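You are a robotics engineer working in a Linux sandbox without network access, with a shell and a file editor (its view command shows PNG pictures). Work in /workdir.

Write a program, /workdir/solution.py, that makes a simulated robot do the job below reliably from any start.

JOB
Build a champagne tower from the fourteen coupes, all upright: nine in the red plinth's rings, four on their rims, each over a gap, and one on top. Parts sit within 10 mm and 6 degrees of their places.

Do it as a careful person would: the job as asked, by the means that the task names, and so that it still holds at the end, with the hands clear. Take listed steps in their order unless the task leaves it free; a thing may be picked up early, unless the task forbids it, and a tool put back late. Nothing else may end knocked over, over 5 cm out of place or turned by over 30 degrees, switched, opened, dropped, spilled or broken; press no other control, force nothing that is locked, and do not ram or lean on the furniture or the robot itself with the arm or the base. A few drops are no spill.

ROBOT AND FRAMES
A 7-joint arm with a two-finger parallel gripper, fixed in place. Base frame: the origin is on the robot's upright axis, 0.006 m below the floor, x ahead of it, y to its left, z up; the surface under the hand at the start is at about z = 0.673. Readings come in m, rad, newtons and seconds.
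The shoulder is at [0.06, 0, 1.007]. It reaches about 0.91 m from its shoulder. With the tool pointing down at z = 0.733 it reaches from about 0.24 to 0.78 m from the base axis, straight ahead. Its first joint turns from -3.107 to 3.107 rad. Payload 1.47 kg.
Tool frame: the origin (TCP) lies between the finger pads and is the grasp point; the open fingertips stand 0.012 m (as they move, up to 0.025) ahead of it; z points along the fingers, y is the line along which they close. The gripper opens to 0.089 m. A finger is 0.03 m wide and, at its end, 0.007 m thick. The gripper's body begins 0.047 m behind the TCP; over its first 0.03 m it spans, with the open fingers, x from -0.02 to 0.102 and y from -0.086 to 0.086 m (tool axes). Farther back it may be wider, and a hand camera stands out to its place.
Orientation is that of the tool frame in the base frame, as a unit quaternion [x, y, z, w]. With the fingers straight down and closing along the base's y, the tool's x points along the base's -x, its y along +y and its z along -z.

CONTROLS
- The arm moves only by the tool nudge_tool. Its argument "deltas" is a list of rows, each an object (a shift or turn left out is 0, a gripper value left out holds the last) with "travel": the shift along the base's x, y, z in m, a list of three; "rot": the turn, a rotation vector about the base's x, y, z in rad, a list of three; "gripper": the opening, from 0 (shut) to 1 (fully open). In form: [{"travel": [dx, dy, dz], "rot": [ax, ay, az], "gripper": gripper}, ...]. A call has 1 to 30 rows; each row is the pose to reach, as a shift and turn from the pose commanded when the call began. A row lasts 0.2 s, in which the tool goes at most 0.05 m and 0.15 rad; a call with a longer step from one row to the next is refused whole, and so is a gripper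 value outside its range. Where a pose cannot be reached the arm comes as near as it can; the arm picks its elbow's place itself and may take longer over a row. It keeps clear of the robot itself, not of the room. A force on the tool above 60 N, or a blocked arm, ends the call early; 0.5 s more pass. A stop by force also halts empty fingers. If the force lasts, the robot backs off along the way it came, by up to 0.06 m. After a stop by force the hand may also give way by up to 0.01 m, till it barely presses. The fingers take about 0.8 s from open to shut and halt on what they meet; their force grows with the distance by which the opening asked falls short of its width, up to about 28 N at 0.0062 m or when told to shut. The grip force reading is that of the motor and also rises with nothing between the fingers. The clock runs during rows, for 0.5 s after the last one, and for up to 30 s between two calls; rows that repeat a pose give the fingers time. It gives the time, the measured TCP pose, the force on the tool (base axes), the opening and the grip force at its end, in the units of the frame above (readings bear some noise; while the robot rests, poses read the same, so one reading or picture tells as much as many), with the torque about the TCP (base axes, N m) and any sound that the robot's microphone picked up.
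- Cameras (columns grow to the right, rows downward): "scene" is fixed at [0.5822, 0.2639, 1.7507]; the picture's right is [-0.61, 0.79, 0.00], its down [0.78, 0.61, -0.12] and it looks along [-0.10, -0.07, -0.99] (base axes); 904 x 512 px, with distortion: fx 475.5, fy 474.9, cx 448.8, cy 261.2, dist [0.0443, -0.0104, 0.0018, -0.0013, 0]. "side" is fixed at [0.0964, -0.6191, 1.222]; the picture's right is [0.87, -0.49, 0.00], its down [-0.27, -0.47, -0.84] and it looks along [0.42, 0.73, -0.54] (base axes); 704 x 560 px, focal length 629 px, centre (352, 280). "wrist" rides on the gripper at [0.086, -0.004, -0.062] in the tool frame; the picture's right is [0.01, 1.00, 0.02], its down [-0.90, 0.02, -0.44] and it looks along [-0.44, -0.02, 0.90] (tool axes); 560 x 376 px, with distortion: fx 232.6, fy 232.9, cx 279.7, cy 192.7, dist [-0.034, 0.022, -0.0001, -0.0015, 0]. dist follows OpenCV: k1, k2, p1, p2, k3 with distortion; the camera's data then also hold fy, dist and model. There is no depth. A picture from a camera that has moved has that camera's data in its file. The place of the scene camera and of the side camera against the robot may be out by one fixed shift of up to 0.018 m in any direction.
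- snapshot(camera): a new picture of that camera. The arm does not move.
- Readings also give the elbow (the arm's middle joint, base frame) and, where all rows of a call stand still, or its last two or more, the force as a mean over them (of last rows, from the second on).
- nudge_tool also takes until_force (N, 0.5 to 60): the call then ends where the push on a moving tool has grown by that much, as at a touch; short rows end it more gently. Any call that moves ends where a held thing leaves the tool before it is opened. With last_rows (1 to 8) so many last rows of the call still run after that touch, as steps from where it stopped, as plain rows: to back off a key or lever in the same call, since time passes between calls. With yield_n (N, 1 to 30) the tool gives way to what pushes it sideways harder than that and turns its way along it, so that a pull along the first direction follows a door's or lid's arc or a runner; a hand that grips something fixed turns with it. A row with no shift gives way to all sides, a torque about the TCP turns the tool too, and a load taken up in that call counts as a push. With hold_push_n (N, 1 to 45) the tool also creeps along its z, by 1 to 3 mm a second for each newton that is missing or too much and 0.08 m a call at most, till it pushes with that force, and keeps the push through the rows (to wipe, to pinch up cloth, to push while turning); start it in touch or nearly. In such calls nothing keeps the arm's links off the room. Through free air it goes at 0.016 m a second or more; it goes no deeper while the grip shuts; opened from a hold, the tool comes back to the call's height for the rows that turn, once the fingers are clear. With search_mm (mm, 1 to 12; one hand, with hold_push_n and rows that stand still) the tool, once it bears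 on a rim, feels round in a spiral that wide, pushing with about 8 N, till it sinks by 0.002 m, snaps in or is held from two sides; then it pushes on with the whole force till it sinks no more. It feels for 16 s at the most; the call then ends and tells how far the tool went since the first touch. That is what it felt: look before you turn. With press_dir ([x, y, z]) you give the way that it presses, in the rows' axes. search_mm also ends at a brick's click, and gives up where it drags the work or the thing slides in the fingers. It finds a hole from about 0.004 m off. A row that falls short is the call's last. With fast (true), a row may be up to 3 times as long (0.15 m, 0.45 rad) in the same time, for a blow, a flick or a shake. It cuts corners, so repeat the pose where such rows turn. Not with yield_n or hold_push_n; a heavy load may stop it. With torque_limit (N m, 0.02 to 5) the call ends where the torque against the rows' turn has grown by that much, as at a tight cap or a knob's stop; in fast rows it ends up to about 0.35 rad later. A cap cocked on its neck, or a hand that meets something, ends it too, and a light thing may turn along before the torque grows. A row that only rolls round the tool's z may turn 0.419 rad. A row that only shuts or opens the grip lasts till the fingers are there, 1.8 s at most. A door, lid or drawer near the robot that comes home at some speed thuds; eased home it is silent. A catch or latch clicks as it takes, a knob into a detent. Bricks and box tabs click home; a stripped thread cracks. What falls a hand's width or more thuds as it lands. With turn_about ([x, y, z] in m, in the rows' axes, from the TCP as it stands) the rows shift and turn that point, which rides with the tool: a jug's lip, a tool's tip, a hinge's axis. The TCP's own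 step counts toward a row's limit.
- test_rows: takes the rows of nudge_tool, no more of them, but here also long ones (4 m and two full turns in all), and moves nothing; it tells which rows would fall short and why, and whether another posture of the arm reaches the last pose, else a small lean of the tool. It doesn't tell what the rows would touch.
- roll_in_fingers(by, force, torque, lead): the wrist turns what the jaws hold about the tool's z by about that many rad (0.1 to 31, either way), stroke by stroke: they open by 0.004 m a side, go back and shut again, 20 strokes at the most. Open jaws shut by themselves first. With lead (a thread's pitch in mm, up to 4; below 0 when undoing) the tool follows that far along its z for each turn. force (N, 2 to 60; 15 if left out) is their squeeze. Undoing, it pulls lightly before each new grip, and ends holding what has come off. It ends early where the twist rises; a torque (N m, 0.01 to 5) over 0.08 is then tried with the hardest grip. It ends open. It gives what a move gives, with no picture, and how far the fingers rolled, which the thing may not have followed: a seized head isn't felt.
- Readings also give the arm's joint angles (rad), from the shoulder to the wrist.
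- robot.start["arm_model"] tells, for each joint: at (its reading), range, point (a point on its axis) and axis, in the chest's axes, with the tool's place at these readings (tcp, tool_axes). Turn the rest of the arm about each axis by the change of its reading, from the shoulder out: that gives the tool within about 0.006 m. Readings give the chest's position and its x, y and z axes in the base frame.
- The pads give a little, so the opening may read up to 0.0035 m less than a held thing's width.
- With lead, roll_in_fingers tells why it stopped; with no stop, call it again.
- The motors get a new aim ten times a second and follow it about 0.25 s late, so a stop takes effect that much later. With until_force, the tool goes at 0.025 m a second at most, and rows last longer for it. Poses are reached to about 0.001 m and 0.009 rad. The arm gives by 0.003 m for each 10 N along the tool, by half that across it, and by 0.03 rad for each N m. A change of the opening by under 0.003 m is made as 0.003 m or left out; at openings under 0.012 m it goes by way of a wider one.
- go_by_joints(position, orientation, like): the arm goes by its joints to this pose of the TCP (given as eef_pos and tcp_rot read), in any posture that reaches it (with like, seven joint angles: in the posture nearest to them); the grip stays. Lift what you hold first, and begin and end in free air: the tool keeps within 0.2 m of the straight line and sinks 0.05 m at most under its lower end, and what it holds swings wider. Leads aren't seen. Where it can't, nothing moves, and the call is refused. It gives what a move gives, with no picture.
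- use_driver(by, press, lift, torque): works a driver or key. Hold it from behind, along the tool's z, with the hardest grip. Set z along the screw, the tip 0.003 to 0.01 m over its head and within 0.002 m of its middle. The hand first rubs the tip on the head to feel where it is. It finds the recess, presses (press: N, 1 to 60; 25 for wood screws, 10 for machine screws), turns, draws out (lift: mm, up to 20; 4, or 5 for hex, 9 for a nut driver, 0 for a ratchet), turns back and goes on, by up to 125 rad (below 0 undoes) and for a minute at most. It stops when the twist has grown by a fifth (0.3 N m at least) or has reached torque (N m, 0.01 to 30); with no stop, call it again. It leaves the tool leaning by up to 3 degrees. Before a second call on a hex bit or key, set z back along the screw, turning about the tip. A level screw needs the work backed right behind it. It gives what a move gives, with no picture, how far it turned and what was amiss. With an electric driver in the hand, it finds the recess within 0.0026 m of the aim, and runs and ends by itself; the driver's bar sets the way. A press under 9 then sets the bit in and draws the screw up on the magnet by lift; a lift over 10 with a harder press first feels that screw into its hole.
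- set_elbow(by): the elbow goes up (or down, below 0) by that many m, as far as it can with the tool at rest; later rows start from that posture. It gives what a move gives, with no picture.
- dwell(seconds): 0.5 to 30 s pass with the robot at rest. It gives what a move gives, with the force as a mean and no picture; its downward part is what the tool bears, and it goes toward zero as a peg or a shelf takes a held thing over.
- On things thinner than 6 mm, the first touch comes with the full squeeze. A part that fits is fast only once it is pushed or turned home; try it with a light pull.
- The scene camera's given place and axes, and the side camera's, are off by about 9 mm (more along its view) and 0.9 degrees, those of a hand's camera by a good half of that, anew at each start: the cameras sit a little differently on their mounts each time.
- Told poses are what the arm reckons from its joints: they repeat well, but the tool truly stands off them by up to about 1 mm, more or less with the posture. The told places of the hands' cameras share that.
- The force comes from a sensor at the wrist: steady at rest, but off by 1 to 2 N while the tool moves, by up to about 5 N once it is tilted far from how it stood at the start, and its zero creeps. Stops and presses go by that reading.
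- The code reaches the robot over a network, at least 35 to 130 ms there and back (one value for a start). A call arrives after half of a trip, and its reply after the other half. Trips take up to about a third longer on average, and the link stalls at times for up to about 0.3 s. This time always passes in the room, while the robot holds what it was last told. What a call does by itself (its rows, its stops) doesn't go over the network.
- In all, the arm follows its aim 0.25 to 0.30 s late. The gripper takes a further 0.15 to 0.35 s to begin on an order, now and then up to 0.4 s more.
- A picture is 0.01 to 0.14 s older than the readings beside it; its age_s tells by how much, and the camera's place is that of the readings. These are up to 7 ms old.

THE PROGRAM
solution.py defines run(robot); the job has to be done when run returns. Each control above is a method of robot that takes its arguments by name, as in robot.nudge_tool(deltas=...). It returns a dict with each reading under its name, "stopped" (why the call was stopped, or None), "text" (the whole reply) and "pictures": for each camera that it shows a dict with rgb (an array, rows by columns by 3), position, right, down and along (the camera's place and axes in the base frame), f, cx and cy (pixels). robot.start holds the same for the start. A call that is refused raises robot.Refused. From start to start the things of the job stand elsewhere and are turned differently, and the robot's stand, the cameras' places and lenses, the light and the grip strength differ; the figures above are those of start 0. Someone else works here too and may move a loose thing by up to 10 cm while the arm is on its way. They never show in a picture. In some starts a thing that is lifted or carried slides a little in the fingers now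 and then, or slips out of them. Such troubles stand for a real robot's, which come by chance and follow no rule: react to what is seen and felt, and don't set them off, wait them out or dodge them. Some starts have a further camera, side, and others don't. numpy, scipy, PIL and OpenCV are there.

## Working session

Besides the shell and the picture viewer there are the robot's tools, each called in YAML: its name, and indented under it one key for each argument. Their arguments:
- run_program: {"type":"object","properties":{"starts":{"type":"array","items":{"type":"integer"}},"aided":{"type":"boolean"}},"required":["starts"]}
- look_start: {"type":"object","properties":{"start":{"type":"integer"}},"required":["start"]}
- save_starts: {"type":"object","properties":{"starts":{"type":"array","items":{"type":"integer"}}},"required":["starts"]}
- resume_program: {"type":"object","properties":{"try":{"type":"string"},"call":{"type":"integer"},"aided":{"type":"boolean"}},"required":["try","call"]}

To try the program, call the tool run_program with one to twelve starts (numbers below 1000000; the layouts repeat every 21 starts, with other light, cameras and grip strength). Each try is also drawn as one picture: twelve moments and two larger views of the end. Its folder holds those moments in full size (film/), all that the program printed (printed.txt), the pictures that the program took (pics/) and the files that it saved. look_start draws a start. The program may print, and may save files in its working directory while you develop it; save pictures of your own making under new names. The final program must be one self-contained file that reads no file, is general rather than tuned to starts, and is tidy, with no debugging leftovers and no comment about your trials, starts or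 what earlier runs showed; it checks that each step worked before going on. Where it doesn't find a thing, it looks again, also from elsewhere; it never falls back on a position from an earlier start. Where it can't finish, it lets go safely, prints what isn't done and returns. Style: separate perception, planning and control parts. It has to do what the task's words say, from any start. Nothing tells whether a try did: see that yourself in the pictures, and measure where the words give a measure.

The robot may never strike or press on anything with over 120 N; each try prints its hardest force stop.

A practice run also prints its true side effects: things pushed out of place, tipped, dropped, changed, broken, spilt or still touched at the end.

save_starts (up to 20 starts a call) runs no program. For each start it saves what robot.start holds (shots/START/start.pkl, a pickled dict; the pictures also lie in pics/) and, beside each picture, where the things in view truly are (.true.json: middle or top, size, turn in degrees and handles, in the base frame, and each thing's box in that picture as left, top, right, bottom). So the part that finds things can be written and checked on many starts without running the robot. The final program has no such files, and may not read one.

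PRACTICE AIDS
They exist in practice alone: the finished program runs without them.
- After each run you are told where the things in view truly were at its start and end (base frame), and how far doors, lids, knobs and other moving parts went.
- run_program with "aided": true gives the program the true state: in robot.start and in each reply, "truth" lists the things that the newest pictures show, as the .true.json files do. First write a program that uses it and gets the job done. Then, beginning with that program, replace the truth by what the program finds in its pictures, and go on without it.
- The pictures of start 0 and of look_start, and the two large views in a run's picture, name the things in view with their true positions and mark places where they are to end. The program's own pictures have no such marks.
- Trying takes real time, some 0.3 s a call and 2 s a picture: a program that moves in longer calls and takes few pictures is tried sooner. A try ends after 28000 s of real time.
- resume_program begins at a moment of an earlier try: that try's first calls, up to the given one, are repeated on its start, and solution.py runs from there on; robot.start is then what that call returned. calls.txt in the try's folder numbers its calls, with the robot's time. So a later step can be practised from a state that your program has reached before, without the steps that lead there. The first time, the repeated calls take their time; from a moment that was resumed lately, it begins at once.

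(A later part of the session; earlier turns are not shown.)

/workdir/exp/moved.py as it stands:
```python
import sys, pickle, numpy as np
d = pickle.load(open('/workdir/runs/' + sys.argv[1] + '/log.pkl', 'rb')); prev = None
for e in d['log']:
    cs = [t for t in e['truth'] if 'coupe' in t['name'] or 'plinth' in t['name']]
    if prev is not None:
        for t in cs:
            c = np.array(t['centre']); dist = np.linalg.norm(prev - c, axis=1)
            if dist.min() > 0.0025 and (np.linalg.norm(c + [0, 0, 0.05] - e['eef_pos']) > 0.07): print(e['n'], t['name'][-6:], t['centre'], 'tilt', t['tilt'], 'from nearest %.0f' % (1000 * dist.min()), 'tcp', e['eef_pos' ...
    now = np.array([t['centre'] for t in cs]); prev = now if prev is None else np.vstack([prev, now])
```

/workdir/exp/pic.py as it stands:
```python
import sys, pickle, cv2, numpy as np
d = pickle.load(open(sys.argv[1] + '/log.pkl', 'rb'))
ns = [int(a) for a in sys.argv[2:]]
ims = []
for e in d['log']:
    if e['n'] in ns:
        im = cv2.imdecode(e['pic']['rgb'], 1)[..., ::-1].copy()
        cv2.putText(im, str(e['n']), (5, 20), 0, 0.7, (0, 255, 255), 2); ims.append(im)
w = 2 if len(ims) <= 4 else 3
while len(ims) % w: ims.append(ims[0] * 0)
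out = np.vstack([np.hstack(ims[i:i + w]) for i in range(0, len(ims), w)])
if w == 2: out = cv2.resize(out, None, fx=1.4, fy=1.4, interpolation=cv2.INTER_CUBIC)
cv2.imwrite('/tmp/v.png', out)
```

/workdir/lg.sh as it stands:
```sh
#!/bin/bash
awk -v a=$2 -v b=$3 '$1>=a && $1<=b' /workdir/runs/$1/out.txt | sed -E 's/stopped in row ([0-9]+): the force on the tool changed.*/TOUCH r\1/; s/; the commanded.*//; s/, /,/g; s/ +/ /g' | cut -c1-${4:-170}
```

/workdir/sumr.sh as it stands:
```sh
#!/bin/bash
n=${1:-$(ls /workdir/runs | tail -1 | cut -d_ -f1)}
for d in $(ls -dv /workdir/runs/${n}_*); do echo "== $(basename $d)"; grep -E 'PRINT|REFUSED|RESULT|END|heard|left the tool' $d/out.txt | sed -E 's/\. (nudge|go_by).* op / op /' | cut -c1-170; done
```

run_program:
  starts: [1,3,4,5,6,7,8,9,11,12,13,14]
  aided: true

```text
start 1: the program ran to its end; ended at 888 s after 602 calls; force stops 0; side effects: none; picture: runs/016_start1/film.png
truly, at the start (base frame, m): red plinth middle [0.373, 0.244, 0.874], turned 124.0 degrees; champagne coupe middle [0.124, 0.305, 0.921], turned 170.0 degrees; champagne coupe middle [0.695, -0.051, 0.921], turned 3.0 degrees; champagne coupe middle [0.211, 0.422, 0.921], turned 32.0 degrees; champagne coupe middle [0.551, 0.083, 0.921], turned -71.0 degrees; champagne coupe middle [0.357, 0.516, 0.921], turned 153.0 degrees; champagne coupe middle [0.595, 0.422, 0.921], turned -99.0 degrees; champagne coupe middle [0.078, 0.434, 0.921], turned 40.0 degrees; champagne coupe middle [0.471, -0.059, 0.921], turned 43.0 degrees; champagne coupe middle [0.215, 0.673, 0.921], turned 110.0 degrees; champagne coupe middle [0.597, -0.084, 0.921], turned -132.0 degrees; champagne coupe middle [-0.066, 0.503, 0.921], turned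 1.0 degrees; champagne coupe middle [0.77, 0.086, 0.921], turned 5.0 degrees; champagne coupe middle [0.008, 0.592, 0.921], turned -47.0 degrees; champagne coupe middle [0.685, 0.161, 0.921], turned 82.0 degrees
truly, at the end (base frame, m): red plinth middle [0.373, 0.244, 0.874], turned 124.0 degrees; champagne coupe middle [0.301, 0.195, 0.94], turned -170.0 degrees; champagne coupe middle [0.35, 0.122, 0.94], turned 12.0 degrees; champagne coupe middle [0.252, 0.267, 0.94], turned 17.0 degrees; champagne coupe middle [0.373, 0.242, 0.94], turned -104.0 degrees; champagne coupe middle [0.444, 0.293, 0.94], turned 112.0 degrees; champagne coupe middle [0.395, 0.364, 0.94], turned -88.0 degrees; champagne coupe middle [0.372, 0.243, 1.166], turned 2.0 degrees; champagne coupe middle [0.312, 0.254, 1.053], turned 97.0 degrees; champagne coupe middle [0.422, 0.172, 0.94], turned 57.0 degrees; champagne coupe middle [0.384, 0.303, 1.053], turned -88.0 degrees; champagne coupe middle [0.363, 0.183, 1.053], turned -72.0 degrees; champagne coupe middle [0.494, 0.221, 0.94], turned 54.0 degrees; champagne coupe middle [0.434, 0.232, 1.053], turned -120.0 degrees; champagne coupe middle [0.324, 0.315, 0.94], turned 98.0 degrees
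Leaving out a view: a move ended early (out of reach).
The tower stands.

start 3: the program ran to its end; ended at 1051 s after 746 calls; force stops 0; side effects: none; picture: runs/016_start3/film.png
truly, at the start (base frame, m): red plinth middle [0.659, 0.19, 0.699], turned 79.0 degrees; champagne coupe middle [0.396, 0.72, 0.74], turned 22.0 degrees; champagne coupe middle [0.441, 0.131, 0.74], turned -107.0 degrees; champagne coupe middle [0.722, 0.46, 0.74], turned -40.0 degrees; champagne coupe middle [0.428, -0.163, 0.74], turned 99.0 degrees; champagne coupe middle [0.593, 0.649, 0.74], turned -157.0 degrees; champagne coupe middle [0.606, -0.245, 0.74], turned -116.0 degrees; champagne coupe middle [0.4, 0.295, 0.74], turned -39.0 degrees; champagne coupe middle [0.403, -0.061, 0.74], turned -70.0 degrees; champagne coupe middle [0.471, 0.572, 0.74], turned 79.0 degrees; champagne coupe middle [0.524, -0.042, 0.74], turned -99.0 degrees; champagne coupe middle [0.565, 0.441, 0.74], turned -86.0 degrees; champagne coupe middle [0.645, -0.067, 0.74], turned -7.0 degrees; champagne coupe middle [0.356, 0.549, 0.74], turned -70.0 degrees; champagne coupe middle [0.473, -0.32, 0.74], turned 22.0 degrees
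truly, at the end (base frame, m): red plinth middle [0.659, 0.19, 0.699], turned 79.0 degrees; champagne coupe middle [0.747, 0.173, 0.756], turned -10.0 degrees; champagne coupe middle [0.659, 0.19, 0.756], turned -132.0 degrees; champagne coupe middle [0.676, 0.278, 0.756], turned -99.0 degrees; champagne coupe middle [0.607, 0.154, 0.854], turned 137.0 degrees; champagne coupe middle [0.765, 0.261, 0.756], turned 170.0 degrees; champagne coupe middle [0.695, 0.137, 0.854], turned -8.0 degrees; champagne coupe middle [0.572, 0.206, 0.756], turned -60.0 degrees; champagne coupe middle [0.66, 0.19, 0.951], turned -3.0 degrees; champagne coupe middle [0.553, 0.118, 0.756], turned 71.0 degrees; champagne coupe middle [0.642, 0.101, 0.756], turned -84.0 degrees; champagne coupe middle [0.73, 0.085, 0.756], turned -112.0 degrees; champagne coupe middle [0.588, 0.296, 0.756], turned 31.0 degrees; champagne coupe middle [0.713, 0.225, 0.854], turned -65.0 degrees; champagne coupe middle [0.624, 0.242, 0.854], turned 105.0 degrees
Looking again: the fingers met something on their way down.
Looking again: a move ended early (stopped in row 5: the held thing left the tool; the commanded pose is now the measured one).
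The tower stands.

start 4: the program ran to its end; ended at 1287 s after 845 calls; force stops 0; side effects: none; picture: runs/016_start4/film.png
truly, at the start (base frame, m): red plinth middle [0.473, 0.257, 0.784], turned -79.0 degrees; champagne coupe middle [0.241, 0.379, 0.829], turned -170.0 degrees; champagne coupe middle [0.497, -0.219, 0.829], turned -39.0 degrees; champagne coupe middle [0.364, 0.462, 0.829], turned -51.0 degrees; champagne coupe middle [0.44, 0.063, 0.829], turned -122.0 degrees; champagne coupe middle [0.673, 0.414, 0.829], turned -129.0 degrees; champagne coupe middle [0.677, 0.203, 0.829], turned 139.0 degrees; champagne coupe middle [0.298, 0.6, 0.829], turned -19.0 degrees; champagne coupe middle [0.325, 0.044, 0.829], turned -165.0 degrees; champagne coupe middle [0.429, 0.602, 0.829], turned 166.0 degrees; champagne coupe middle [0.582, 0.086, 0.829], turned 73.0 degrees; champagne coupe middle [0.639, 0.533, 0.829], turned 17.0 degrees; champagne coupe middle [0.68, 0.043, 0.829], turned 84.0 degrees; champagne coupe middle [0.488, 0.713, 0.829], turned 146.0 degrees; champagne coupe middle [0.334, -0.119, 0.829], turned -165.0 degrees
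truly, at the end (base frame, m): red plinth middle [0.473, 0.257, 0.784], turned -79.0 degrees; champagne coupe middle [0.519, 0.226, 0.955], turned 162.0 degrees; champagne coupe middle [0.444, 0.211, 0.955], turned 19.0 degrees; champagne coupe middle [0.383, 0.316, 0.847], turned -64.0 degrees; champagne coupe middle [0.4, 0.241, 0.847], turned -95.0 degrees; champagne coupe middle [0.562, 0.195, 0.847], turned -141.0 degrees; champagne coupe middle [0.475, 0.255, 0.847], turned -148.0 degrees; champagne coupe middle [0.428, 0.285, 0.955], turned -110.0 degrees; champagne coupe middle [0.504, 0.3, 0.955], turned -140.0 degrees; champagne coupe middle [0.457, 0.331, 0.847], turned 57.0 degrees; champagne coupe middle [0.489, 0.18, 0.847], turned 87.0 degrees; champagne coupe middle [0.547, 0.271, 0.847], turned 33.0 degrees; champagne coupe middle [0.414, 0.165, 0.847], turned 135.0 degrees; champagne coupe middle [0.534, 0.344, 0.847], turned 113.0 degrees; champagne coupe middle [0.473, 0.255, 1.064], turned -114.0 degrees
Looking again: the coupe would not sit down in its place.
The tower stands.

start 5: the program ran to its end; ended at 985 s after 642 calls; force stops 0; side effects: none; picture: runs/016_start5/film.png
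truly, at the start (base frame, m): red plinth middle [0.609, 0.253, 0.832], turned 98.0 degrees; champagne coupe middle [0.431, 0.562, 0.877], turned -109.0 degrees; champagne coupe middle [0.365, 0.084, 0.877], turned 165.0 degrees; champagne coupe middle [0.384, 0.379, 0.877], turned 136.0 degrees; champagne coupe middle [0.691, 0.036, 0.877], turned 110.0 degrees; champagne coupe middle [0.588, 0.482, 0.877], turned -162.0 degrees; champagne coupe middle [0.583, -0.003, 0.877], turned -68.0 degrees; champagne coupe middle [0.275, 0.261, 0.877], turned 89.0 degrees; champagne coupe middle [0.313, -0.133, 0.877], turned 22.0 degrees; champagne coupe middle [0.254, 0.596, 0.877], turned 18.0 degrees; champagne coupe middle [0.446, -0.148, 0.877], turned 78.0 degrees; champagne coupe middle [0.578, 0.602, 0.877], turned -77.0 degrees; champagne coupe middle [0.728, -0.119, 0.877], turned -167.0 degrees; champagne coupe middle [0.31, 0.724, 0.877], turned -87.0 degrees; champagne coupe middle [0.362, -0.332, 0.877], turned 83.0 degrees
truly, at the end (base frame, m): red plinth middle [0.609, 0.253, 0.832], turned 98.0 degrees; champagne coupe middle [0.609, 0.253, 0.895], turned -112.0 degrees; champagne coupe middle [0.609, 0.253, 1.108], turned -165.0 degrees; champagne coupe middle [0.521, 0.241, 0.895], turned 154.0 degrees; champagne coupe middle [0.621, 0.164, 0.895], turned 174.0 degrees; champagne coupe middle [0.709, 0.177, 0.895], turned -179.0 degrees; champagne coupe middle [0.509, 0.329, 0.895], turned -30.0 degrees; champagne coupe middle [0.572, 0.203, 1.001], turned 148.0 degrees; champagne coupe middle [0.659, 0.215, 1.001], turned 28.0 degrees; champagne coupe middle [0.533, 0.153, 0.895], turned 22.0 degrees; champagne coupe middle [0.559, 0.291, 1.001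], turned 150.0 degrees; champagne coupe middle [0.686, 0.353, 0.895], turned -98.0 degrees; champagne coupe middle [0.597, 0.341, 0.895], turned -83.0 degrees; champagne coupe middle [0.697, 0.265, 0.895], turned -135.0 degrees; champagne coupe middle [0.647, 0.303, 1.001], turned 136.0 degrees
Looking again: a coupe is not where it was.
The tower stands.

start 6: the program ran to its end; ended at 944 s after 648 calls; force stops 0; side effects: none; picture: runs/016_start6/film.png
truly, at the start (base frame, m): red plinth middle [0.507, 0.171, 0.71], turned -87.0 degrees; champagne coupe middle [0.287, 0.072, 0.75], turned 67.0 degrees; champagne coupe middle [0.351, -0.053, 0.75], turned 61.0 degrees; champagne coupe middle [0.438, 0.4, 0.75], turned -147.0 degrees; champagne coupe middle [0.464, -0.104, 0.75], turned -93.0 degrees; champagne coupe middle [0.696, 0.327, 0.75], turned -12.0 degrees; champagne coupe middle [0.704, 0.062, 0.75], turned -149.0 degrees; champagne coupe middle [0.333, 0.349, 0.75], turned -30.0 degrees; champagne coupe middle [0.35, -0.178, 0.75], turned 66.0 degrees; champagne coupe middle [0.424, 0.527, 0.75], turned -100.0 degrees; champagne coupe middle [0.515, -0.304, 0.75], turned -164.0 degrees; champagne coupe middle [0.641, 0.429, 0.75], turned -122.0 degrees; champagne coupe middle [0.61, -0.125, 0.75], turned 125.0 degrees; champagne coupe middle [0.378, 0.681, 0.75], turned 16.0 degrees; champagne coupe middle [0.39, -0.315, 0.75], turned -175.0 degrees
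truly, at the end (base frame, m): red plinth middle [0.507, 0.171, 0.71], turned -87.0 degrees; champagne coupe middle [0.511, 0.086, 0.765], turned -14.0 degrees; champagne coupe middle [0.551, 0.13, 0.86], turned 86.0 degrees; champagne coupe middle [0.506, 0.17, 0.765], turned 175.0 degrees; champagne coupe middle [0.545, 0.213, 0.86], turned -53.0 degrees; champagne coupe middle [0.585, 0.259, 0.765], turned -102.0 degrees; champagne coupe middle [0.502, 0.253, 0.765], turned -86.0 degrees; champagne coupe middle [0.418, 0.25, 0.765], turned -46.0 degrees; champagne coupe middle [0.506, 0.171, 0.954], turned 121.0 degrees; champagne coupe middle [0.422, 0.166, 0.765], turned -104.0 degrees; champagne coupe middle [0.462, 0.21, 0.86], turned -101.0 degrees; champagne coupe middle [0.59, 0.174, 0.765], turned -50.0 degrees; champagne coupe middle [0.428, 0.082, 0.765], turned 153.0 degrees; champagne coupe middle [0.595, 0.091, 0.765], turned 50.0 degrees; champagne coupe middle [0.468, 0.126, 0.86], turned -115.0 degrees
Looking again: a coupe is not where it was.
The tower stands.

start 7: the program ran to its end; ended at 973 s after 677 calls; force stops 0; side effects: none; picture: runs/016_start7/film.png
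truly, at the start (base frame, m): red plinth middle [0.474, 0.386, 0.824], turned -143.0 degrees; champagne coupe middle [0.137, 0.403, 0.867], turned -179.0 degrees; champagne coupe middle [0.415, 0.017, 0.867], turned -134.0 degrees; champagne coupe middle [0.354, 0.195, 0.867], turned -89.0 degrees; champagne coupe middle [0.244, 0.283, 0.867], turned -117.0 degrees; champagne coupe middle [0.215, 0.471, 0.867], turned -178.0 degrees; champagne coupe middle [0.715, 0.195, 0.867], turned 167.0 degrees; champagne coupe middle [0.097, 0.566, 0.867], turned 130.0 degrees; champagne coupe middle [0.543, -0.19, 0.867], turned -43.0 degrees; champagne coupe middle [0.142, 0.744, 0.867], turned -158.0 degrees; champagne coupe middle [0.571, 0.108, 0.867], turned 56.0 degrees; champagne coupe middle [0.195, 0.661, 0.867], turned -41.0 degrees; champagne coupe middle [0.719, 0.009, 0.867], turned 111.0 degrees; champagne coupe middle [0.018, 0.653, 0.867], turned 44.0 degrees; champagne coupe middle [0.656, -0.144, 0.867], turned -70.0 degrees
truly, at the end (base frame, m): red plinth middle [0.474, 0.386, 0.824], turned -143.0 degrees; champagne coupe middle [0.465, 0.326, 0.988], turned 100.0 degrees; champagne coupe middle [0.475, 0.386, 1.092], turned -4.0 degrees; champagne coupe middle [0.422, 0.454, 0.885], turned -58.0 degrees; champagne coupe middle [0.475, 0.386, 0.885], turned -135.0 degrees; champagne coupe middle [0.525, 0.317, 0.885], turned 147.0 degrees; champagne coupe middle [0.541, 0.436, 0.885], turned -128.0 degrees; champagne coupe middle [0.533, 0.378, 0.988], turned 57.0 degrees; champagne coupe middle [0.414, 0.394, 0.988], turned 78.0 degrees; champagne coupe middle [0.49, 0.505, 0.885], turned 158.0 degrees; champagne coupe middle [0.482, 0.445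, 0.988], turned 141.0 degrees; champagne coupe middle [0.592, 0.369, 0.885], turned -46.0 degrees; champagne coupe middle [0.355, 0.402, 0.885], turned 80.0 degrees; champagne coupe middle [0.407, 0.334, 0.885], turned 83.0 degrees; champagne coupe middle [0.457, 0.267, 0.885], turned 17.0 degrees
The tower stands.

start 8: the program ran to its end; ended at 481 s after 348 calls; force stops 0; side effects: none; picture: runs/016_start8/film.png
truly, at the start (base frame, m): red plinth middle [0.454, 0.294, 0.8], turned 1.0 degrees; champagne coupe middle [0.273, 0.466, 0.839], turned 142.0 degrees; champagne coupe middle [0.259, 0.195, 0.839], turned 159.0 degrees; champagne coupe middle [0.385, 0.488, 0.839], turned 1.0 degrees; champagne coupe middle [0.444, 0.063, 0.839], turned -82.0 degrees; champagne coupe middle [0.678, 0.409, 0.839], turned 69.0 degrees; champagne coupe middle [0.575, 0.033, 0.839], turned 19.0 degrees; champagne coupe middle [0.314, 0.579, 0.839], turned -86.0 degrees; champagne coupe middle [0.341, 0.092, 0.839], turned -133.0 degrees; champagne coupe middle [0.423, 0.628, 0.839], turned -92.0 degrees; champagne coupe middle [0.325, -0.042, 0.839], turned 105.0 degrees; champagne coupe middle [0.586, 0.703, 0.839], turned 16.0 degrees; champagne coupe middle [0.451, -0.071, 0.839], turned 76.0 degrees; champagne coupe middle [0.532, 0.49, 0.839], turned 159.0 degrees; champagne coupe middle [0.553, -0.072, 0.839], turned 66.0 degrees
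truly, at the end (base frame, m): red plinth middle [0.454, 0.294, 0.8], turned 1.0 degrees; champagne coupe middle [0.273, 0.466, 0.839], turned 142.0 degrees; champagne coupe middle [0.259, 0.195, 0.839], turned 159.0 degrees; champagne coupe middle [0.385, 0.488, 0.839], turned 1.0 degrees; champagne coupe middle [0.444, 0.063, 0.839], turned -82.0 degrees; champagne coupe middle [0.539, 0.296, 0.854], turned 66.0 degrees; champagne coupe middle [0.575, 0.033, 0.839], turned 19.0 degrees; champagne coupe middle [0.314, 0.579, 0.839], turned -86.0 degrees; champagne coupe middle [0.341, 0.092, 0.839], turned -133.0 degrees; champagne coupe middle [0.453, 0.379, 0.854], turned -145.0 degrees; champagne coupe middle [0.325, -0.042, 0.839], turned 105.0 degrees; champagne coupe middle [0.541, 0.38, 0.854], turned -3.0 degrees; champagne coupe middle [0.451, -0.071, 0.839], turned 76.0 degrees; champagne coupe middle [0.54, 0.212, 0.854], turned 109.0 degrees; champagne coupe middle [0.553, -0.072, 0.839], turned 66.0 degrees
Looking again: another coupe has come to stand in the way.
Looking again: another coupe has come to stand in the way.
Looking again: another coupe has come to stand in the way.
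Not done: 10 coupes are not in the tower; another coupe has come to stand in the way.

start 9: the program ran to its end; ended at 902 s after 640 calls; force stops 0; side effects: none; picture: runs/016_start9/film.png
truly, at the start (base frame, m): red plinth middle [0.502, 0.137, 0.767], turned -86.0 degrees; champagne coupe middle [0.424, 0.421, 0.805], turned -151.0 degrees; champagne coupe middle [0.287, -0.189, 0.805], turned -50.0 degrees; champagne coupe middle [0.285, 0.305, 0.805], turned 113.0 degrees; champagne coupe middle [0.326, -0.098, 0.805], turned -75.0 degrees; champagne coupe middle [0.758, 0.355, 0.805], turned -85.0 degrees; champagne coupe middle [0.584, -0.063, 0.805], turned -29.0 degrees; champagne coupe middle [0.35, 0.555, 0.805], turned 138.0 degrees; champagne coupe middle [0.268, 0.094, 0.805], turned 141.0 degrees; champagne coupe middle [0.561, 0.384, 0.805], turned -165.0 degrees; champagne coupe middle [0.719, 0.098, 0.805], turned -159.0 degrees; champagne coupe middle [0.599, 0.633, 0.805], turned 36.0 degrees; champagne coupe middle [0.648, -0.246, 0.805], turned 47.0 degrees; champagne coupe middle [0.562, 0.509, 0.805], turned -27.0 degrees; champagne coupe middle [0.49, -0.307, 0.805], turned -101.0 degrees
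truly, at the end (base frame, m): red plinth middle [0.502, 0.137, 0.767], turned -86.0 degrees; champagne coupe middle [0.413, 0.13, 0.82], turned -179.0 degrees; champagne coupe middle [0.501, 0.136, 1.003], turned 6.0 degrees; champagne coupe middle [0.543, 0.184, 0.911], turned 82.0 degrees; champagne coupe middle [0.459, 0.088, 0.911], turned 8.0 degrees; champagne coupe middle [0.584, 0.23, 0.82], turned -107.0 degrees; champagne coupe middle [0.507, 0.047, 0.82], turned -17.0 degrees; champagne coupe middle [0.549, 0.094, 0.911], turned 105.0 degrees; champagne coupe middle [0.407, 0.22, 0.82], turned 109.0 degrees; champagne coupe middle [0.502, 0.136, 0.82], turned -136.0 degrees; champagne coupe middle [0.597, 0.053, 0.82], turned -102.0 degrees; champagne coupe middle [0.59, 0.142, 0.82], turned -9.0 degrees; champagne coupe middle [0.419, 0.041, 0.82], turned 107.0 degrees; champagne coupe middle [0.495, 0.225, 0.82], turned -134.0 degrees; champagne coupe middle [0.454, 0.178, 0.911], turned -40.0 degrees
The tower stands.

start 11: the program ran to its end; ended at 1003 s after 674 calls; force stops 0; side effects: none; picture: runs/016_start11/film.png
truly, at the start (base frame, m): red plinth middle [0.514, 0.233, 0.768], turned -93.0 degrees; champagne coupe middle [0.32, 0.143, 0.811], turned 61.0 degrees; champagne coupe middle [0.372, -0.007, 0.811], turned -171.0 degrees; champagne coupe middle [0.291, 0.365, 0.811], turned -56.0 degrees; champagne coupe middle [0.501, 0.006, 0.811], turned -78.0 degrees; champagne coupe middle [0.733, 0.392, 0.811], turned 90.0 degrees; champagne coupe middle [0.669, 0.051, 0.811], turned -65.0 degrees; champagne coupe middle [0.313, 0.494, 0.811], turned 171.0 degrees; champagne coupe middle [0.38, -0.157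, 0.811], turned -40.0 degrees; champagne coupe middle [0.336, 0.675, 0.811], turned 120.0 degrees; champagne coupe middle [0.548, -0.095, 0.811], turned 178.0 degrees; champagne coupe middle [0.508, 0.523, 0.811], turned -167.0 degrees; champagne coupe middle [0.659, -0.138, 0.811], turned -141.0 degrees; champagne coupe middle [0.522, 0.699, 0.811], turned 142.0 degrees; champagne coupe middle [0.509, -0.199, 0.811], turned -44.0 degrees
truly, at the end (base frame, m): red plinth middle [0.514, 0.233, 0.768], turned -93.0 degrees; champagne coupe middle [0.435, 0.317, 0.828], turned 72.0 degrees; champagne coupe middle [0.553, 0.19, 0.93], turned -148.0 degrees; champagne coupe middle [0.433, 0.236, 0.828], turned -82.0 degrees; champagne coupe middle [0.511, 0.15, 0.828], turned -60.0 degrees; champagne coupe middle [0.597, 0.311, 0.828], turned 88.0 degrees; champagne coupe middle [0.513, 0.232, 0.828], turned -33.0 degrees; champagne coupe middle [0.555, 0.272, 0.93], turned 137.0 degrees; champagne coupe middle [0.513, 0.232, 1.032], turned 13.0 degrees; champagne coupe middle [0.517, 0.313, 0.828], turned 87.0 degrees; champagne coupe middle [0.474, 0.275, 0.93], turned -138.0 degrees; champagne coupe middle [0.592, 0.147, 0.828], turned -112.0 degrees; champagne coupe middle [0.429, 0.154, 0.828], turned -96.0 degrees; champagne coupe middle [0.593, 0.229, 0.828], turned 110.0 degrees; champagne coupe middle [0.471, 0.194, 0.93], turned 5.0 degrees
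The tower stands.

start 12: the program ran to its end; ended at 1012 s after 686 calls; force stops 0; side effects: none; picture: runs/016_start12/film.png
truly, at the start (base frame, m): red plinth middle [0.4, 0.165, 0.839], turned 50.0 degrees; champagne coupe middle [0.166, 0.237, 0.887], turned 25.0 degrees; champagne coupe middle [0.457, -0.073, 0.887], turned 152.0 degrees; champagne coupe middle [0.295, 0.345, 0.887], turned -74.0 degrees; champagne coupe middle [0.638, 0.3, 0.887], turned -156.0 degrees; champagne coupe middle [0.471, 0.359, 0.887], turned 164.0 degrees; champagne coupe middle [0.629, 0.096, 0.887], turned 50.0 degrees; champagne coupe middle [0.102, 0.323, 0.887], turned 133.0 degrees; champagne coupe middle [0.611, -0.17, 0.887], turned 96.0 degrees; champagne coupe middle [0.204, 0.615, 0.887], turned 80.0 degrees; champagne coupe middle [0.591, -0.019, 0.887], turned 137.0 degrees; champagne coupe middle [0.327, 0.457, 0.887], turned 37.0 degrees; champagne coupe middle [0.75, 0.196, 0.887], turned 45.0 degrees; champagne coupe middle [0.014, 0.474, 0.887], turned -155.0 degrees; champagne coupe middle [0.744, -0.034, 0.887], turned -21.0 degrees
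truly, at the end (base frame, m): red plinth middle [0.4, 0.165, 0.839], turned 50.0 degrees; champagne coupe middle [0.278, 0.154, 0.906], turned -13.0 degrees; champagne coupe middle [0.395, 0.226, 1.021], turned -157.0 degrees; champagne coupe middle [0.332, 0.22, 0.906], turned -89.0 degrees; champagne coupe middle [0.453, 0.231, 0.906], turned -173.0 degrees; champagne coupe middle [0.465, 0.109, 0.906], turned 136.0 degrees; champagne coupe middle [0.399, 0.164, 0.906], turned 74.0 degrees; champagne coupe middle [0.399, 0.168, 1.135], turned 78.0 degrees; champagne coupe middle [0.461, 0.171, 1.021], turned 116.0 degrees; champagne coupe middle [0.406, 0.103, 1.021], turned 109.0 degrees; champagne coupe middle [0.41, 0.042, 0.906], turned 145.0 degrees; champagne coupe middle [0.343, 0.099, 0.906], turned 8.0 degrees; champagne coupe middle [0.521, 0.176, 0.906], turned 49.0 degrees; champagne coupe middle [0.34, 0.161, 1.021], turned 141.0 degrees; champagne coupe middle [0.388, 0.286, 0.906], turned -16.0 degrees
Looking again: a coupe is not where it was.
The tower stands.

start 13: the program ran to its end; ended at 1081 s after 760 calls; force stops 0; side effects: none; picture: runs/016_start13/film.png
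truly, at the start (base frame, m): red plinth middle [0.463, 0.15, 0.796], turned -90.0 degrees; champagne coupe middle [0.252, 0.4, 0.842], turned -166.0 degrees; champagne coupe middle [0.356, -0.055, 0.842], turned 170.0 degrees; champagne coupe middle [0.359, 0.344, 0.842], turned -148.0 degrees; champagne coupe middle [0.284, -0.179, 0.842], turned -29.0 degrees; champagne coupe middle [0.549, 0.337, 0.842], turned -160.0 degrees; champagne coupe middle [0.705, 0.18, 0.842], turned 128.0 degrees; champagne coupe middle [0.416, 0.717, 0.842], turned 169.0 degrees; champagne coupe middle [0.712, -0.156, 0.842], turned 175.0 degrees; champagne coupe middle [0.727, 0.419, 0.842], turned 151.0 degrees; champagne coupe middle [0.571, -0.306, 0.842], turned 82.0 degrees; champagne coupe middle [0.577, 0.6, 0.842], turned 46.0 degrees; champagne coupe middle [0.392, -0.198, 0.842], turned 133.0 degrees; champagne coupe middle [0.372, 0.48, 0.842], turned -6.0 degrees; champagne coupe middle [0.32, -0.307, 0.842], turned 143.0 degrees
truly, at the end (base frame, m): red plinth middle [0.462, 0.15, 0.796], turned -90.0 degrees; champagne coupe middle [0.504, 0.109, 0.97], turned 143.0 degrees; champagne coupe middle [0.382, 0.066, 0.86], turned -168.0 degrees; champagne coupe middle [0.378, 0.231, 0.86], turned -161.0 degrees; champagne coupe middle [0.42, 0.192, 0.97], turned 39.0 degrees; champagne coupe middle [0.462, 0.15, 0.86], turned -153.0 degrees; champagne coupe middle [0.461, 0.232, 0.86], turned 55.0 degrees; champagne coupe middle [0.547, 0.071, 0.86], turned 112.0 degrees; champagne coupe middle [0.464, 0.067, 0.86], turned -72.0 degrees; champagne coupe middle [0.544, 0.234, 0.86], turned 136.0 degrees; champagne coupe middle [0.503, 0.192, 0.97], turned 127.0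 degrees; champagne coupe middle [0.544, 0.152, 0.86], turned 14.0 degrees; champagne coupe middle [0.461, 0.15, 1.08], turned -175.0 degrees; champagne coupe middle [0.38, 0.149, 0.86], turned -43.0 degrees; champagne coupe middle [0.422, 0.108, 0.97], turned -150.0 degrees
The tower stands.

start 14: the program ran to its end; ended at 1046 s after 723 calls; force stops 0; side effects: none; picture: runs/016_start14/film.png
truly, at the start (base frame, m): red plinth middle [0.522, 0.263, 0.722], turned -77.0 degrees; champagne coupe middle [0.344, 0.421, 0.763], turned -57.0 degrees; champagne coupe middle [0.374, 0.044, 0.763], turned 10.0 degrees; champagne coupe middle [0.455, 0.437, 0.763], turned -87.0 degrees; champagne coupe middle [0.605, -0.24, 0.763], turned 70.0 degrees; champagne coupe middle [0.711, 0.361, 0.763], turned -141.0 degrees; champagne coupe middle [0.558, -0.099, 0.763], turned -103.0 degrees; champagne coupe middle [0.312, 0.556, 0.763], turned 89.0 degrees; champagne coupe middle [0.392, -0.058, 0.763], turned 145.0 degrees; champagne coupe middle [0.459, 0.568, 0.763], turned -93.0 degrees; champagne coupe middle [0.579, 0.016, 0.763], turned -139.0 degrees; champagne coupe middle [0.658, 0.598, 0.763], turned -67.0 degrees; champagne coupe middle [0.689, -0.054, 0.763], turned 37.0 degrees; champagne coupe middle [0.428, 0.689, 0.763], turned -89.0 degrees; champagne coupe middle [0.432, -0.2, 0.763], turned -20.0 degrees
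truly, at the end (base frame, m): red plinth middle [0.522, 0.263, 0.722], turned -77.0 degrees; champagne coupe middle [0.539, 0.191, 0.779], turned -90.0 degrees; champagne coupe middle [0.45, 0.247, 0.779], turned 63.0 degrees; champagne coupe middle [0.524, 0.264, 0.779], turned -135.0 degrees; champagne coupe middle [0.566, 0.235, 0.877], turned 119.0 degrees; champagne coupe middle [0.595, 0.28, 0.779], turned -143.0 degrees; champagne coupe middle [0.479, 0.293, 0.877], turned -57.0 degrees; champagne coupe middle [0.551, 0.309, 0.877], turned 57.0 degrees; champagne coupe middle [0.523, 0.265, 0.974], turned -176.0 degrees; champagne coupe middle [0.506, 0.337, 0.779], turned 160.0 degrees; champagne coupe middle [0.434, 0.321, 0.779], turned -97.0 degrees; champagne coupe middle [0.579, 0.352, 0.779], turned -75.0 degrees; champagne coupe middle [0.467, 0.174, 0.779], turned 95.0 degrees; champagne coupe middle [0.612, 0.208, 0.779], turned -134.0 degrees; champagne coupe middle [0.495, 0.219, 0.877], turned 34.0 degrees
The tower stands.
```

```bash
cd /workdir; ./sumr.sh 016; python3 exp/slides.py 016
```

```text
== 016_start1
  64   89.8 REFUSED go_by_joints it found no way there; nothing moved {'position': [-0.09188117499239162, 0.3533486264403836, 1.2103850585899116], 'orientation': [-0.0689
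  65   95.0 PRINT Leaving out a view: a move ended early (out of reach).
 601  885.7 PRINT The tower stands.
 601  885.7 END real 932
 601  885.7 RESULT 14 H 0.1135/0.1130 off [4, 2, 3, 2, 2, 1, 3, 1, 2, 2, 2, 2, 1, 1] tilt 0
== 016_start3
  65   89.0 PRINT Looking again: the fingers met something on their way down.
 254  356.0    op 0.0 q [1.0, 0.7, -0.0, 1.3, 0.0, 1.1, -1.6] stopped in row 5: the held thing left the tool; the commanded pose is now the measured one 
 254  356.0 PRINT Looking again: a move ended early (stopped in row 5: the held thing left the tool; the commanded pose is now the measured one).
 745 1048.5 PRINT The tower stands.
 745 1048.5 END real 1022
 745 1048.5 RESULT 14 H 0.0980/0.0970 off [3, 1, 3, 2, 0, 2, 2, 2, 3, 2, 1, 2, 3, 2] tilt 0
== 016_start4
 339  520.9 PRINT Looking again: the coupe would not sit down in its place.
 844 1284.6 PRINT The tower stands.
 844 1284.6 END real 1256
 844 1284.6 RESULT 14 H 0.1085/0.1090 off [4, 2, 2, 4, 3, 2, 3, 1, 2, 3, 3, 3, 2, 3] tilt 0
== 016_start5
 180  277.6 PRINT Looking again: a coupe is not where it was.
 496  759.6 REFUSED go_by_joints it found no way there; nothing moved {'position': [0.31488217685766856, -0.17285315954596425, 0.9885461832560376], 'orientation': [0.9609
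 632  971.1 REFUSED go_by_joints it found no way there; nothing moved {'position': [0.6200401067386279, 0.09050647859694794, 1.2585409014387707], 'orientation': [0.586499
 641  983.2 PRINT The tower stands.
 641  983.2 END real 961
 641  983.2 RESULT 14 H 0.1070/0.1070 off [2, 2, 2, 3, 1, 2, 2, 2, 3, 1, 1, 1, 1, 0] tilt 0
== 016_start6
 206  304.2 PRINT Looking again: a coupe is not where it was.
 647  940.9 PRINT The tower stands.
 647  940.9 END real 938
 647  940.9 RESULT 14 H 0.0945/0.0940 off [3, 3, 3, 3, 1, 1, 3, 2, 2, 2, 2, 3, 2, 2] tilt 0
== 016_start7
 676  969.7 PRINT The tower stands.
 676  969.7 END real 1009
 676  969.7 RESULT 14 H 0.1045/0.1040 off [2, 2, 2, 2, 1, 2, 1, 1, 2, 2, 2, 1, 1, 1] tilt 0
== 016_start8
 201  290.2 PRINT Looking again: another coupe has come to stand in the way.
 249  351.8 PRINT Looking again: another coupe has come to stand in the way.
 297  415.6 PRINT Looking again: another coupe has come to stand in the way.
 345  478.0 PRINT Not done: 10 coupes are not in the tower; another coupe has come to stand in the way.
 347  481.1 END real 482
 347  481.1 RESULT 14 H 0.0930/0.0920 off [116, 119, 83, 85, 85, 2, 2, 2, 6, 161, 110, 110, 109, 202] tilt 0
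== 016_start9
 639  899.1 PRINT The tower stands.
 639  899.1 END real 937
 639  899.1 RESULT 14 H 0.0910/0.0910 off [3, 2, 2, 3, 1, 1, 3, 1, 1, 3, 1, 2, 0, 2] tilt 0
== 016_start11
 673 1000.5 PRINT The tower stands.
 673 1000.5 END real 1009
 673 1000.5 RESULT 14 H 0.1025/0.1020 off [4, 2, 4, 4, 1, 1, 3, 1, 3, 2, 2, 2, 2, 2] tilt 0
== 016_start12
 409  614.9 PRINT Looking again: a coupe is not where it was.
 685 1009.4 PRINT The tower stands.
 685 1009.4 END real 1023
 685 1009.4 RESULT 14 H 0.1160/0.1150 off [3, 4, 3, 3, 1, 2, 4, 2, 2, 1, 2, 3, 2, 3] tilt 0
== 016_start13
 759 1077.2 PRINT The tower stands.
 759 1077.2 END real 1059
 759 1077.2 RESULT 14 H 0.1105/0.1100 off [4, 2, 4, 4, 0, 2, 5, 3, 4, 2, 3, 2, 2, 1] tilt 0
== 016_start14
 722 1042.5 PRINT The tower stands.
 722 1042.5 END real 1070
 722 1042.5 RESULT 14 H 0.0980/0.0970 off [2, 1, 3, 1, 2, 3, 2, 2, 3, 1, 3, 2, 3, 3] tilt 0
016_start1 err z -1.3..1.3 xy<1.8 sup>0.51 
016_start11 err z -2.1..1.7 xy<1.9 sup>0.41 
016_start12 err z -2.4..1.6 xy<2.1 sup>0.46 66(l30,#2):[2,-1,0]
016_start13 err z -2.0..2.5 xy<2.4 sup>0.40 
016_start14 err z -1.7..3.3 xy<1.7 sup>0.46 
016_start3 err z -1.5..0.5 xy<1.8 sup>0.47 313(l0,#3):[0,0,6]
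016_start4 err z -1.4..1.8 xy<1.7 sup>0.52 
016_start5 err z -2.2..0.7 xy<2.6 sup>0.43 116(l40,#2):[2,-1,4] 473(l15,#2):[4,0,1] 579(l0,#3):[0,-1,3] 581(l0,#4):[-1,0,7]
016_start6 err z -3.0..-0.4 xy<1.7 sup>0.49 305(l0,#4):[0,1,3] 358(l0,#2):[0,0,3] 398(l0,#3):[1,1,1] 404(l0,#4):[0,0,4] 439(l0,#2):[0,-1,4]
016_start7 err z -0.9..2.5 xy<1.9 sup>0.46 233(l0,#2):[1,0,2] 321(l0,#2):[0,1,5] 506(l15,#2):[5,0,3] 508(l15,#3):[3,0,1]
016_start8 err z -1.4..0.8 xy<1.7 sup>0.46 
016_start9 err z -0.7..1.6 xy<1.4 sup>0.44 
```

```bash
cd /workdir && ./lg.sh 016_start8 193 202; grep -E 'found|CHOOSE' runs/016_start8/out.txt | cut -c1-200; echo; ./lg.sh 016_start3 244 258; echo; ./lg.sh 016_start3 58 67;  python3 exp/moved.py 016_start3; python3 exp/pic.py runs/016_start8 201 249
```

```text
 193 282.0 . nudge [0.5057,0.2276,0.9076] F [0.2,0.4,0.2] op 0.0122 q [0.5,0.1,-0.0,2.1,-0.1,0.9,-0.6] 
 194 283.6 . nudge [0.5057,0.2278,0.915] F [0.3,0.3,0.1] op 0.0122 q [0.5,0.1,-0.0,2.1,-0.1,0.9,-0.6] 
 195 283.6 stand 1 0.009 [0.3,0.3,0.0] sup 0.52 true-est [-0.1,0.5,0.2] tilt 0
 195 283.6 stand 1 0.009 [0.6,6.9,0.0] sup 0.35 true-est [-0.4,-6.1,-6.8] tilt 0
 196 285.4 . nudge [0.5023,0.2297,0.9541] F [0.3,0.1,0.0] op 0.0122 q [0.5,0.1,-0.0,2.0,-0.1,1.0,-0.6] 
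 197 285.4 stand 1 0.015 [-0.6,1.2,0.0] sup 0.49 true-est [0.8,-0.4,0.2] tilt 0
 197 285.4 CHOOSE 4 [384.1,488.6,884.8] lean 0 side 1 tw 10 cost 0.01
 198 286.9 . nudge [0.5024,0.2296,0.954] F [0.2,0.1,0.0] op 0.0198 q [0.5,0.1,-0.0,2.0,-0.1,1.0,-0.6] 
 199 289.1 . go_by [0.3502,0.5039,0.9393] F [0.4,0.3,0.1] op 0.0198 q [1.1,0.4,0.0,1.6,-0.1,1.1,-0.0] 
 201 290.2 stand 1 0.012 [0.0,-0.6,0.0] sup 0.56 true-est [0.9,-0.0,0.7] tilt 0
 201 290.2 found 1 [0.65,0.56,0.56,0.36,0.25,0.17]
 201 290.2 PRINT Looking again: another coupe has come to stand in the way.
  54   62.5 found 17 [0.58, 0.57, 0.56, 0.56, 0.55, 0.55, 0.55, 0.55, 0.55, 0.54, 0.53, 0.52, 0.51, 0.5, 0.13, 0.11, 0.1, 0.09]
  54   62.5 CHOOSE 0 [586.0, 704.2, 884.8] lean 50 side -1 tw -10 cost 1.52
  58   79.8 found 1 [0.64, 0.12, 0.08, 0.07, 0.07, 0.07]
  90  128.1 CHOOSE 1 [678.3, 409.5, 884.8] lean 30 side -1 tw 0 cost 0.50
  94  134.2 found 1 [0.62, 0.21, 0.15, 0.13, 0.08, 0.06]
 123  176.8 CHOOSE 2 [422.6, 628.6, 884.8] lean 15 side 1 tw 40 cost 0.59
 127  182.1 found 1 [0.67, 0.63, 0.16, 0.09, 0.07, 0.06]
 161  234.3 CHOOSE 3 [531.5, 491.0, 884.8] lean 0 side 1 tw 70 cost 0.31
 165  239.2 found 1 [0.65, 0.56, 0.17, 0.12, 0.11, 0.07]
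 197  285.4 CHOOSE 4 [384.1, 488.6, 884.8] lean 0 side 1 tw 10 cost 0.01
 201  290.2 found 1 [0.65, 0.56, 0.56, 0.36, 0.25, 0.17]
 245  340.4 found 14 [0.59, 0.56, 0.56, 0.56, 0.55, 0.55, 0.55, 0.53, 0.52, 0.5, 0.12, 0.1, 0.09, 0.08]
 245  340.4 CHOOSE 4 [384.2, 488.2, 884.8] lean 0 side 1 tw 10 cost 0.01
 249  351.8 found 1 [0.63, 0.55, 0.55, 0.35, 0.25, 0.18]
 293  402.7 found 14 [0.59, 0.57, 0.57, 0.55, 0.55, 0.54, 0.54, 0.51, 0.51, 0.5, 0.12, 0.1, 0.08, 0.08]
 293  402.7 CHOOSE 4 [384.1, 488.6, 884.8] lean 0 side 1 tw 10 cost 0.01
 297  415.6 found 1 [0.62, 0.57, 0.56, 0.36, 0.25, 0.17]
 341  465.7 found 14 [0.59, 0.57, 0.56, 0.55, 0.55, 0.55, 0.54, 0.51, 0.51, 0.51, 0.13, 0.1, 0.08, 0.07]
 341  465.7 CHOOSE 4 [384.1, 488.6, 884.8] lean 0 side 1 tw 10 cost 0.01
 345  478.0 found 1 [0.64, 0.58, 0.56, 0.34, 0.23, 0.18]

 244 342.6 . nudge [0.6329,0.2827,0.8595] F [0.7,-0.1,-0.2] op 0.0124 q [0.4,0.6,0.0,1.5,-0.1,0.9,-1.0] 
 245 342.6 stand 1 0.015 [0.0,-0.6,0.0] sup 0.44 true-est [-0.2,-0.3,-0.0] tilt 0
 245 342.6 CHOOSE 3 [471.1,573.2,788.7] lean 0 side 1 tw 90 cost 0.09
 246 344.1 . nudge [0.6328,0.2826,0.8594] F [0.5,-0.1,-0.1] op 0.0196 q [0.4,0.6,0.0,1.5,-0.1,0.9,-1.0] 
 247 346.4 . go_by [0.4484,0.539,0.8429] F [0.1,0.1,-0.5] op 0.0196 q [1.0,0.7,-0.0,1.4,0.0,1.0,-1.6] 
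 249 347.5 stand 1 0.012 [-0.6,-0.3,0.0] sup 0.45 true-est [0.5,-0.9,0.3] tilt 0
 249 347.5 found 1 [0.56,0.51,0.45,0.16,0.12,0.11]
 250 351.4 . nudge 3.0 [0.4467,0.5389,0.7963] F [0.4,-0.2,-0.3] op 0.0196 q [1.0,0.8,-0.0,1.4,0.0,0.9,-1.6] 
 251 352.8 . nudge [0.4468,0.539,0.7964] F [0.3,-0.2,-0.2] op 0.0068 q [1.0,0.8,-0.0,1.4,0.0,0.9,-1.6] 
 252 354.4 . nudge [0.4465,0.5401,0.8111] F [0.6,0.2,-3.3] op 0.0068 q [1.0,0.8,-0.0,1.4,0.0,0.9,-1.6] 
 253 354.4 held moved [-2.5,-0.5,-0.3] turned 1.1 tilt 1.2 sup 0.63 true-est [1.4,-0.6,-0.9] tilt 1
 254 356.0 . nudge [0.4466,0.54,0.8976] F [0.0,0.2,0.5] op 0.0 q [1.0,0.7,-0.0,1.3,0.0,1.1,-1.6] stopped in row 5: the held thing left the tool
 254 356.0 PRINT Looking again: a move ended early (stopped in row 5: the held thing left the tool
 256 359.1 . nudge [0.4467,0.5399,0.9569] F [0.2,0.1,-1.0] op 0.0 q [0.9,0.6,0.0,1.2,-0.0,1.2,-1.6] 
 257 360.6 . go_by [0.6198,0.207,0.9418] F [0.1,-0.8,-0.6] op 0.0 q [0.4,0.4,-0.0,1.5,0.0,1.2,-2.1] 

 58 69.6 . go_by [0.2004,0.4907,1.0294] F [0.3,0.0,-0.3] op 0.0888 q [1.2,0.1,0.1,1.7,-0.0,1.3,-1.4] 
 60 70.7 plinth 17 [0.0,0.0] sup 0.76 here 0.76 [659.1,190.7,707.0] 79.1 [[0.659,0.19,79.0]]
 60 70.7 stand 17 0.02 [0.0,-19.2,0.0] sup 0.07 true-est [-218.1,-40.5,-212.0] tilt 0
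 60 70.7 stand 17 0.02 [-3.0,-17.1,0.0] sup 0.04 true-est [13.2,250.8,-114.0] tilt 0
 60 70.7 stand 17 0.02 [-15.0,-19.8,0.0] sup 0.04 true-est [-34.7,-185.2,-114.0] tilt 0
 60 70.7 stand 17 0.02 [-15.6,-20.1,0.0] sup 0.04 true-est [-166.9,-92.2,-114.0] tilt 0
 60 70.7 stand 17 0.02 [-4.2,-1.5,0.0] sup 0.04 true-est [-161.3,-22.6,-114.0] tilt 0
 60 70.7 stand 17 0.02 [3.6,-17.7,0.0] sup 0.07 true-est [-46.0,215.8,-16.0] tilt 0
 60 70.7 stand 17 0.02 [6.0,-20.7,0.0] sup 0.07 true-est [-108.4,-219.9,-16.0] tilt 0
 60 70.7 stand 17 0.02 [-4.5,-9.3,0.0] sup 0.08 true-est [-80.8,-143.1,-16.0] tilt 0
 60 70.7 stand 17 0.02 [-5.7,-6.3,0.0] sup 0.07 true-est [51.5,187.4,-16.0] tilt 0
 60 70.7 stand 17 0.02 [20.7,3.9,0.0] sup 0.08 true-est [-238.8,-63.6,-16.0] tilt 0
 60 70.7 stand 17 0.02 [19.8,15.6,0.0] sup 0.08 true-est [-16.9,-185.0,-16.0] tilt 0
 60 70.7 stand 17 0.02 [0.0,-13.8,0.0] sup 0.07 true-est [-22.9,158.8,-16.0] tilt 0
 60 70.7 stand 17 0.02 [-2.1,8.7,0.0] sup 0.07 true-est [-127.8,-85.4,-16.0] tilt 0
 60 70.7 stand 17 0.02 [16.8,-4.5,0.0] sup 0.06 true-est [-129.6,16.0,-16.0] tilt 0
 60 70.7 found 17 [0.54,0.54,0.54,0.54,0.53,0.53,0.52,0.52,0.52,0.51,0.5,0.5,0.49,0.48,0.1,0.09,0.09,0.08]
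 60 70.7 CHOOSE 0 [722.8,460.9,788.7] lean 40 side 1 tw 0 cost 0.73
 61 81.7 . nudge [0.2009,0.4904,1.0293] F [-0.1,-0.1,-0.5] op 0.02 q [1.2,0.1,0.1,1.7,-0.0,1.3,-1.4] 
 62 84.2 . go_by [0.6953,0.4903,0.8465] F [0.6,0.9,1.3] op 0.02 q [0.7,0.9,-0.1,1.3,-0.1,0.2,0.2] 
 64 85.3 stand 1 0.012 [-0.9,-1.2,0.0] sup 0.55 true-est [0.1,0.3,0.3] tilt 0
 64 85.3 found 1 [0.55,0.22,0.13,0.08,0.06,0.05]
 65 89.0 . nudge 3.0 [0.6943,0.4888,0.7987] F [1.2,1.3,0.7] op 0.02 q [0.7,1.0,-0.1,1.3,-0.1,0.1,0.2] TOUCH r13
 65 89.0 PRINT Looking again: the fingers met something on their way down.
 67 92.0 . nudge [0.6938,0.4886,0.8589] F [1.0,0.8,0.6] op 0.02 q [0.7,0.9,-0.1,1.3,-0.1,0.2,0.2] 
70  coupe [0.663, 0.442, 0.74] tilt 0 from nearest 62 tcp [0.6634, 0.1467, 0.9249]
259  coupe [0.436, 0.508, 0.74] tilt 0 from nearest 73 tcp [0.6191, 0.2091, 0.9417]
259  coupe [0.353, 0.549, 0.74] tilt 0 from nearest 3 tcp [0.6191, 0.2091, 0.9417]
```

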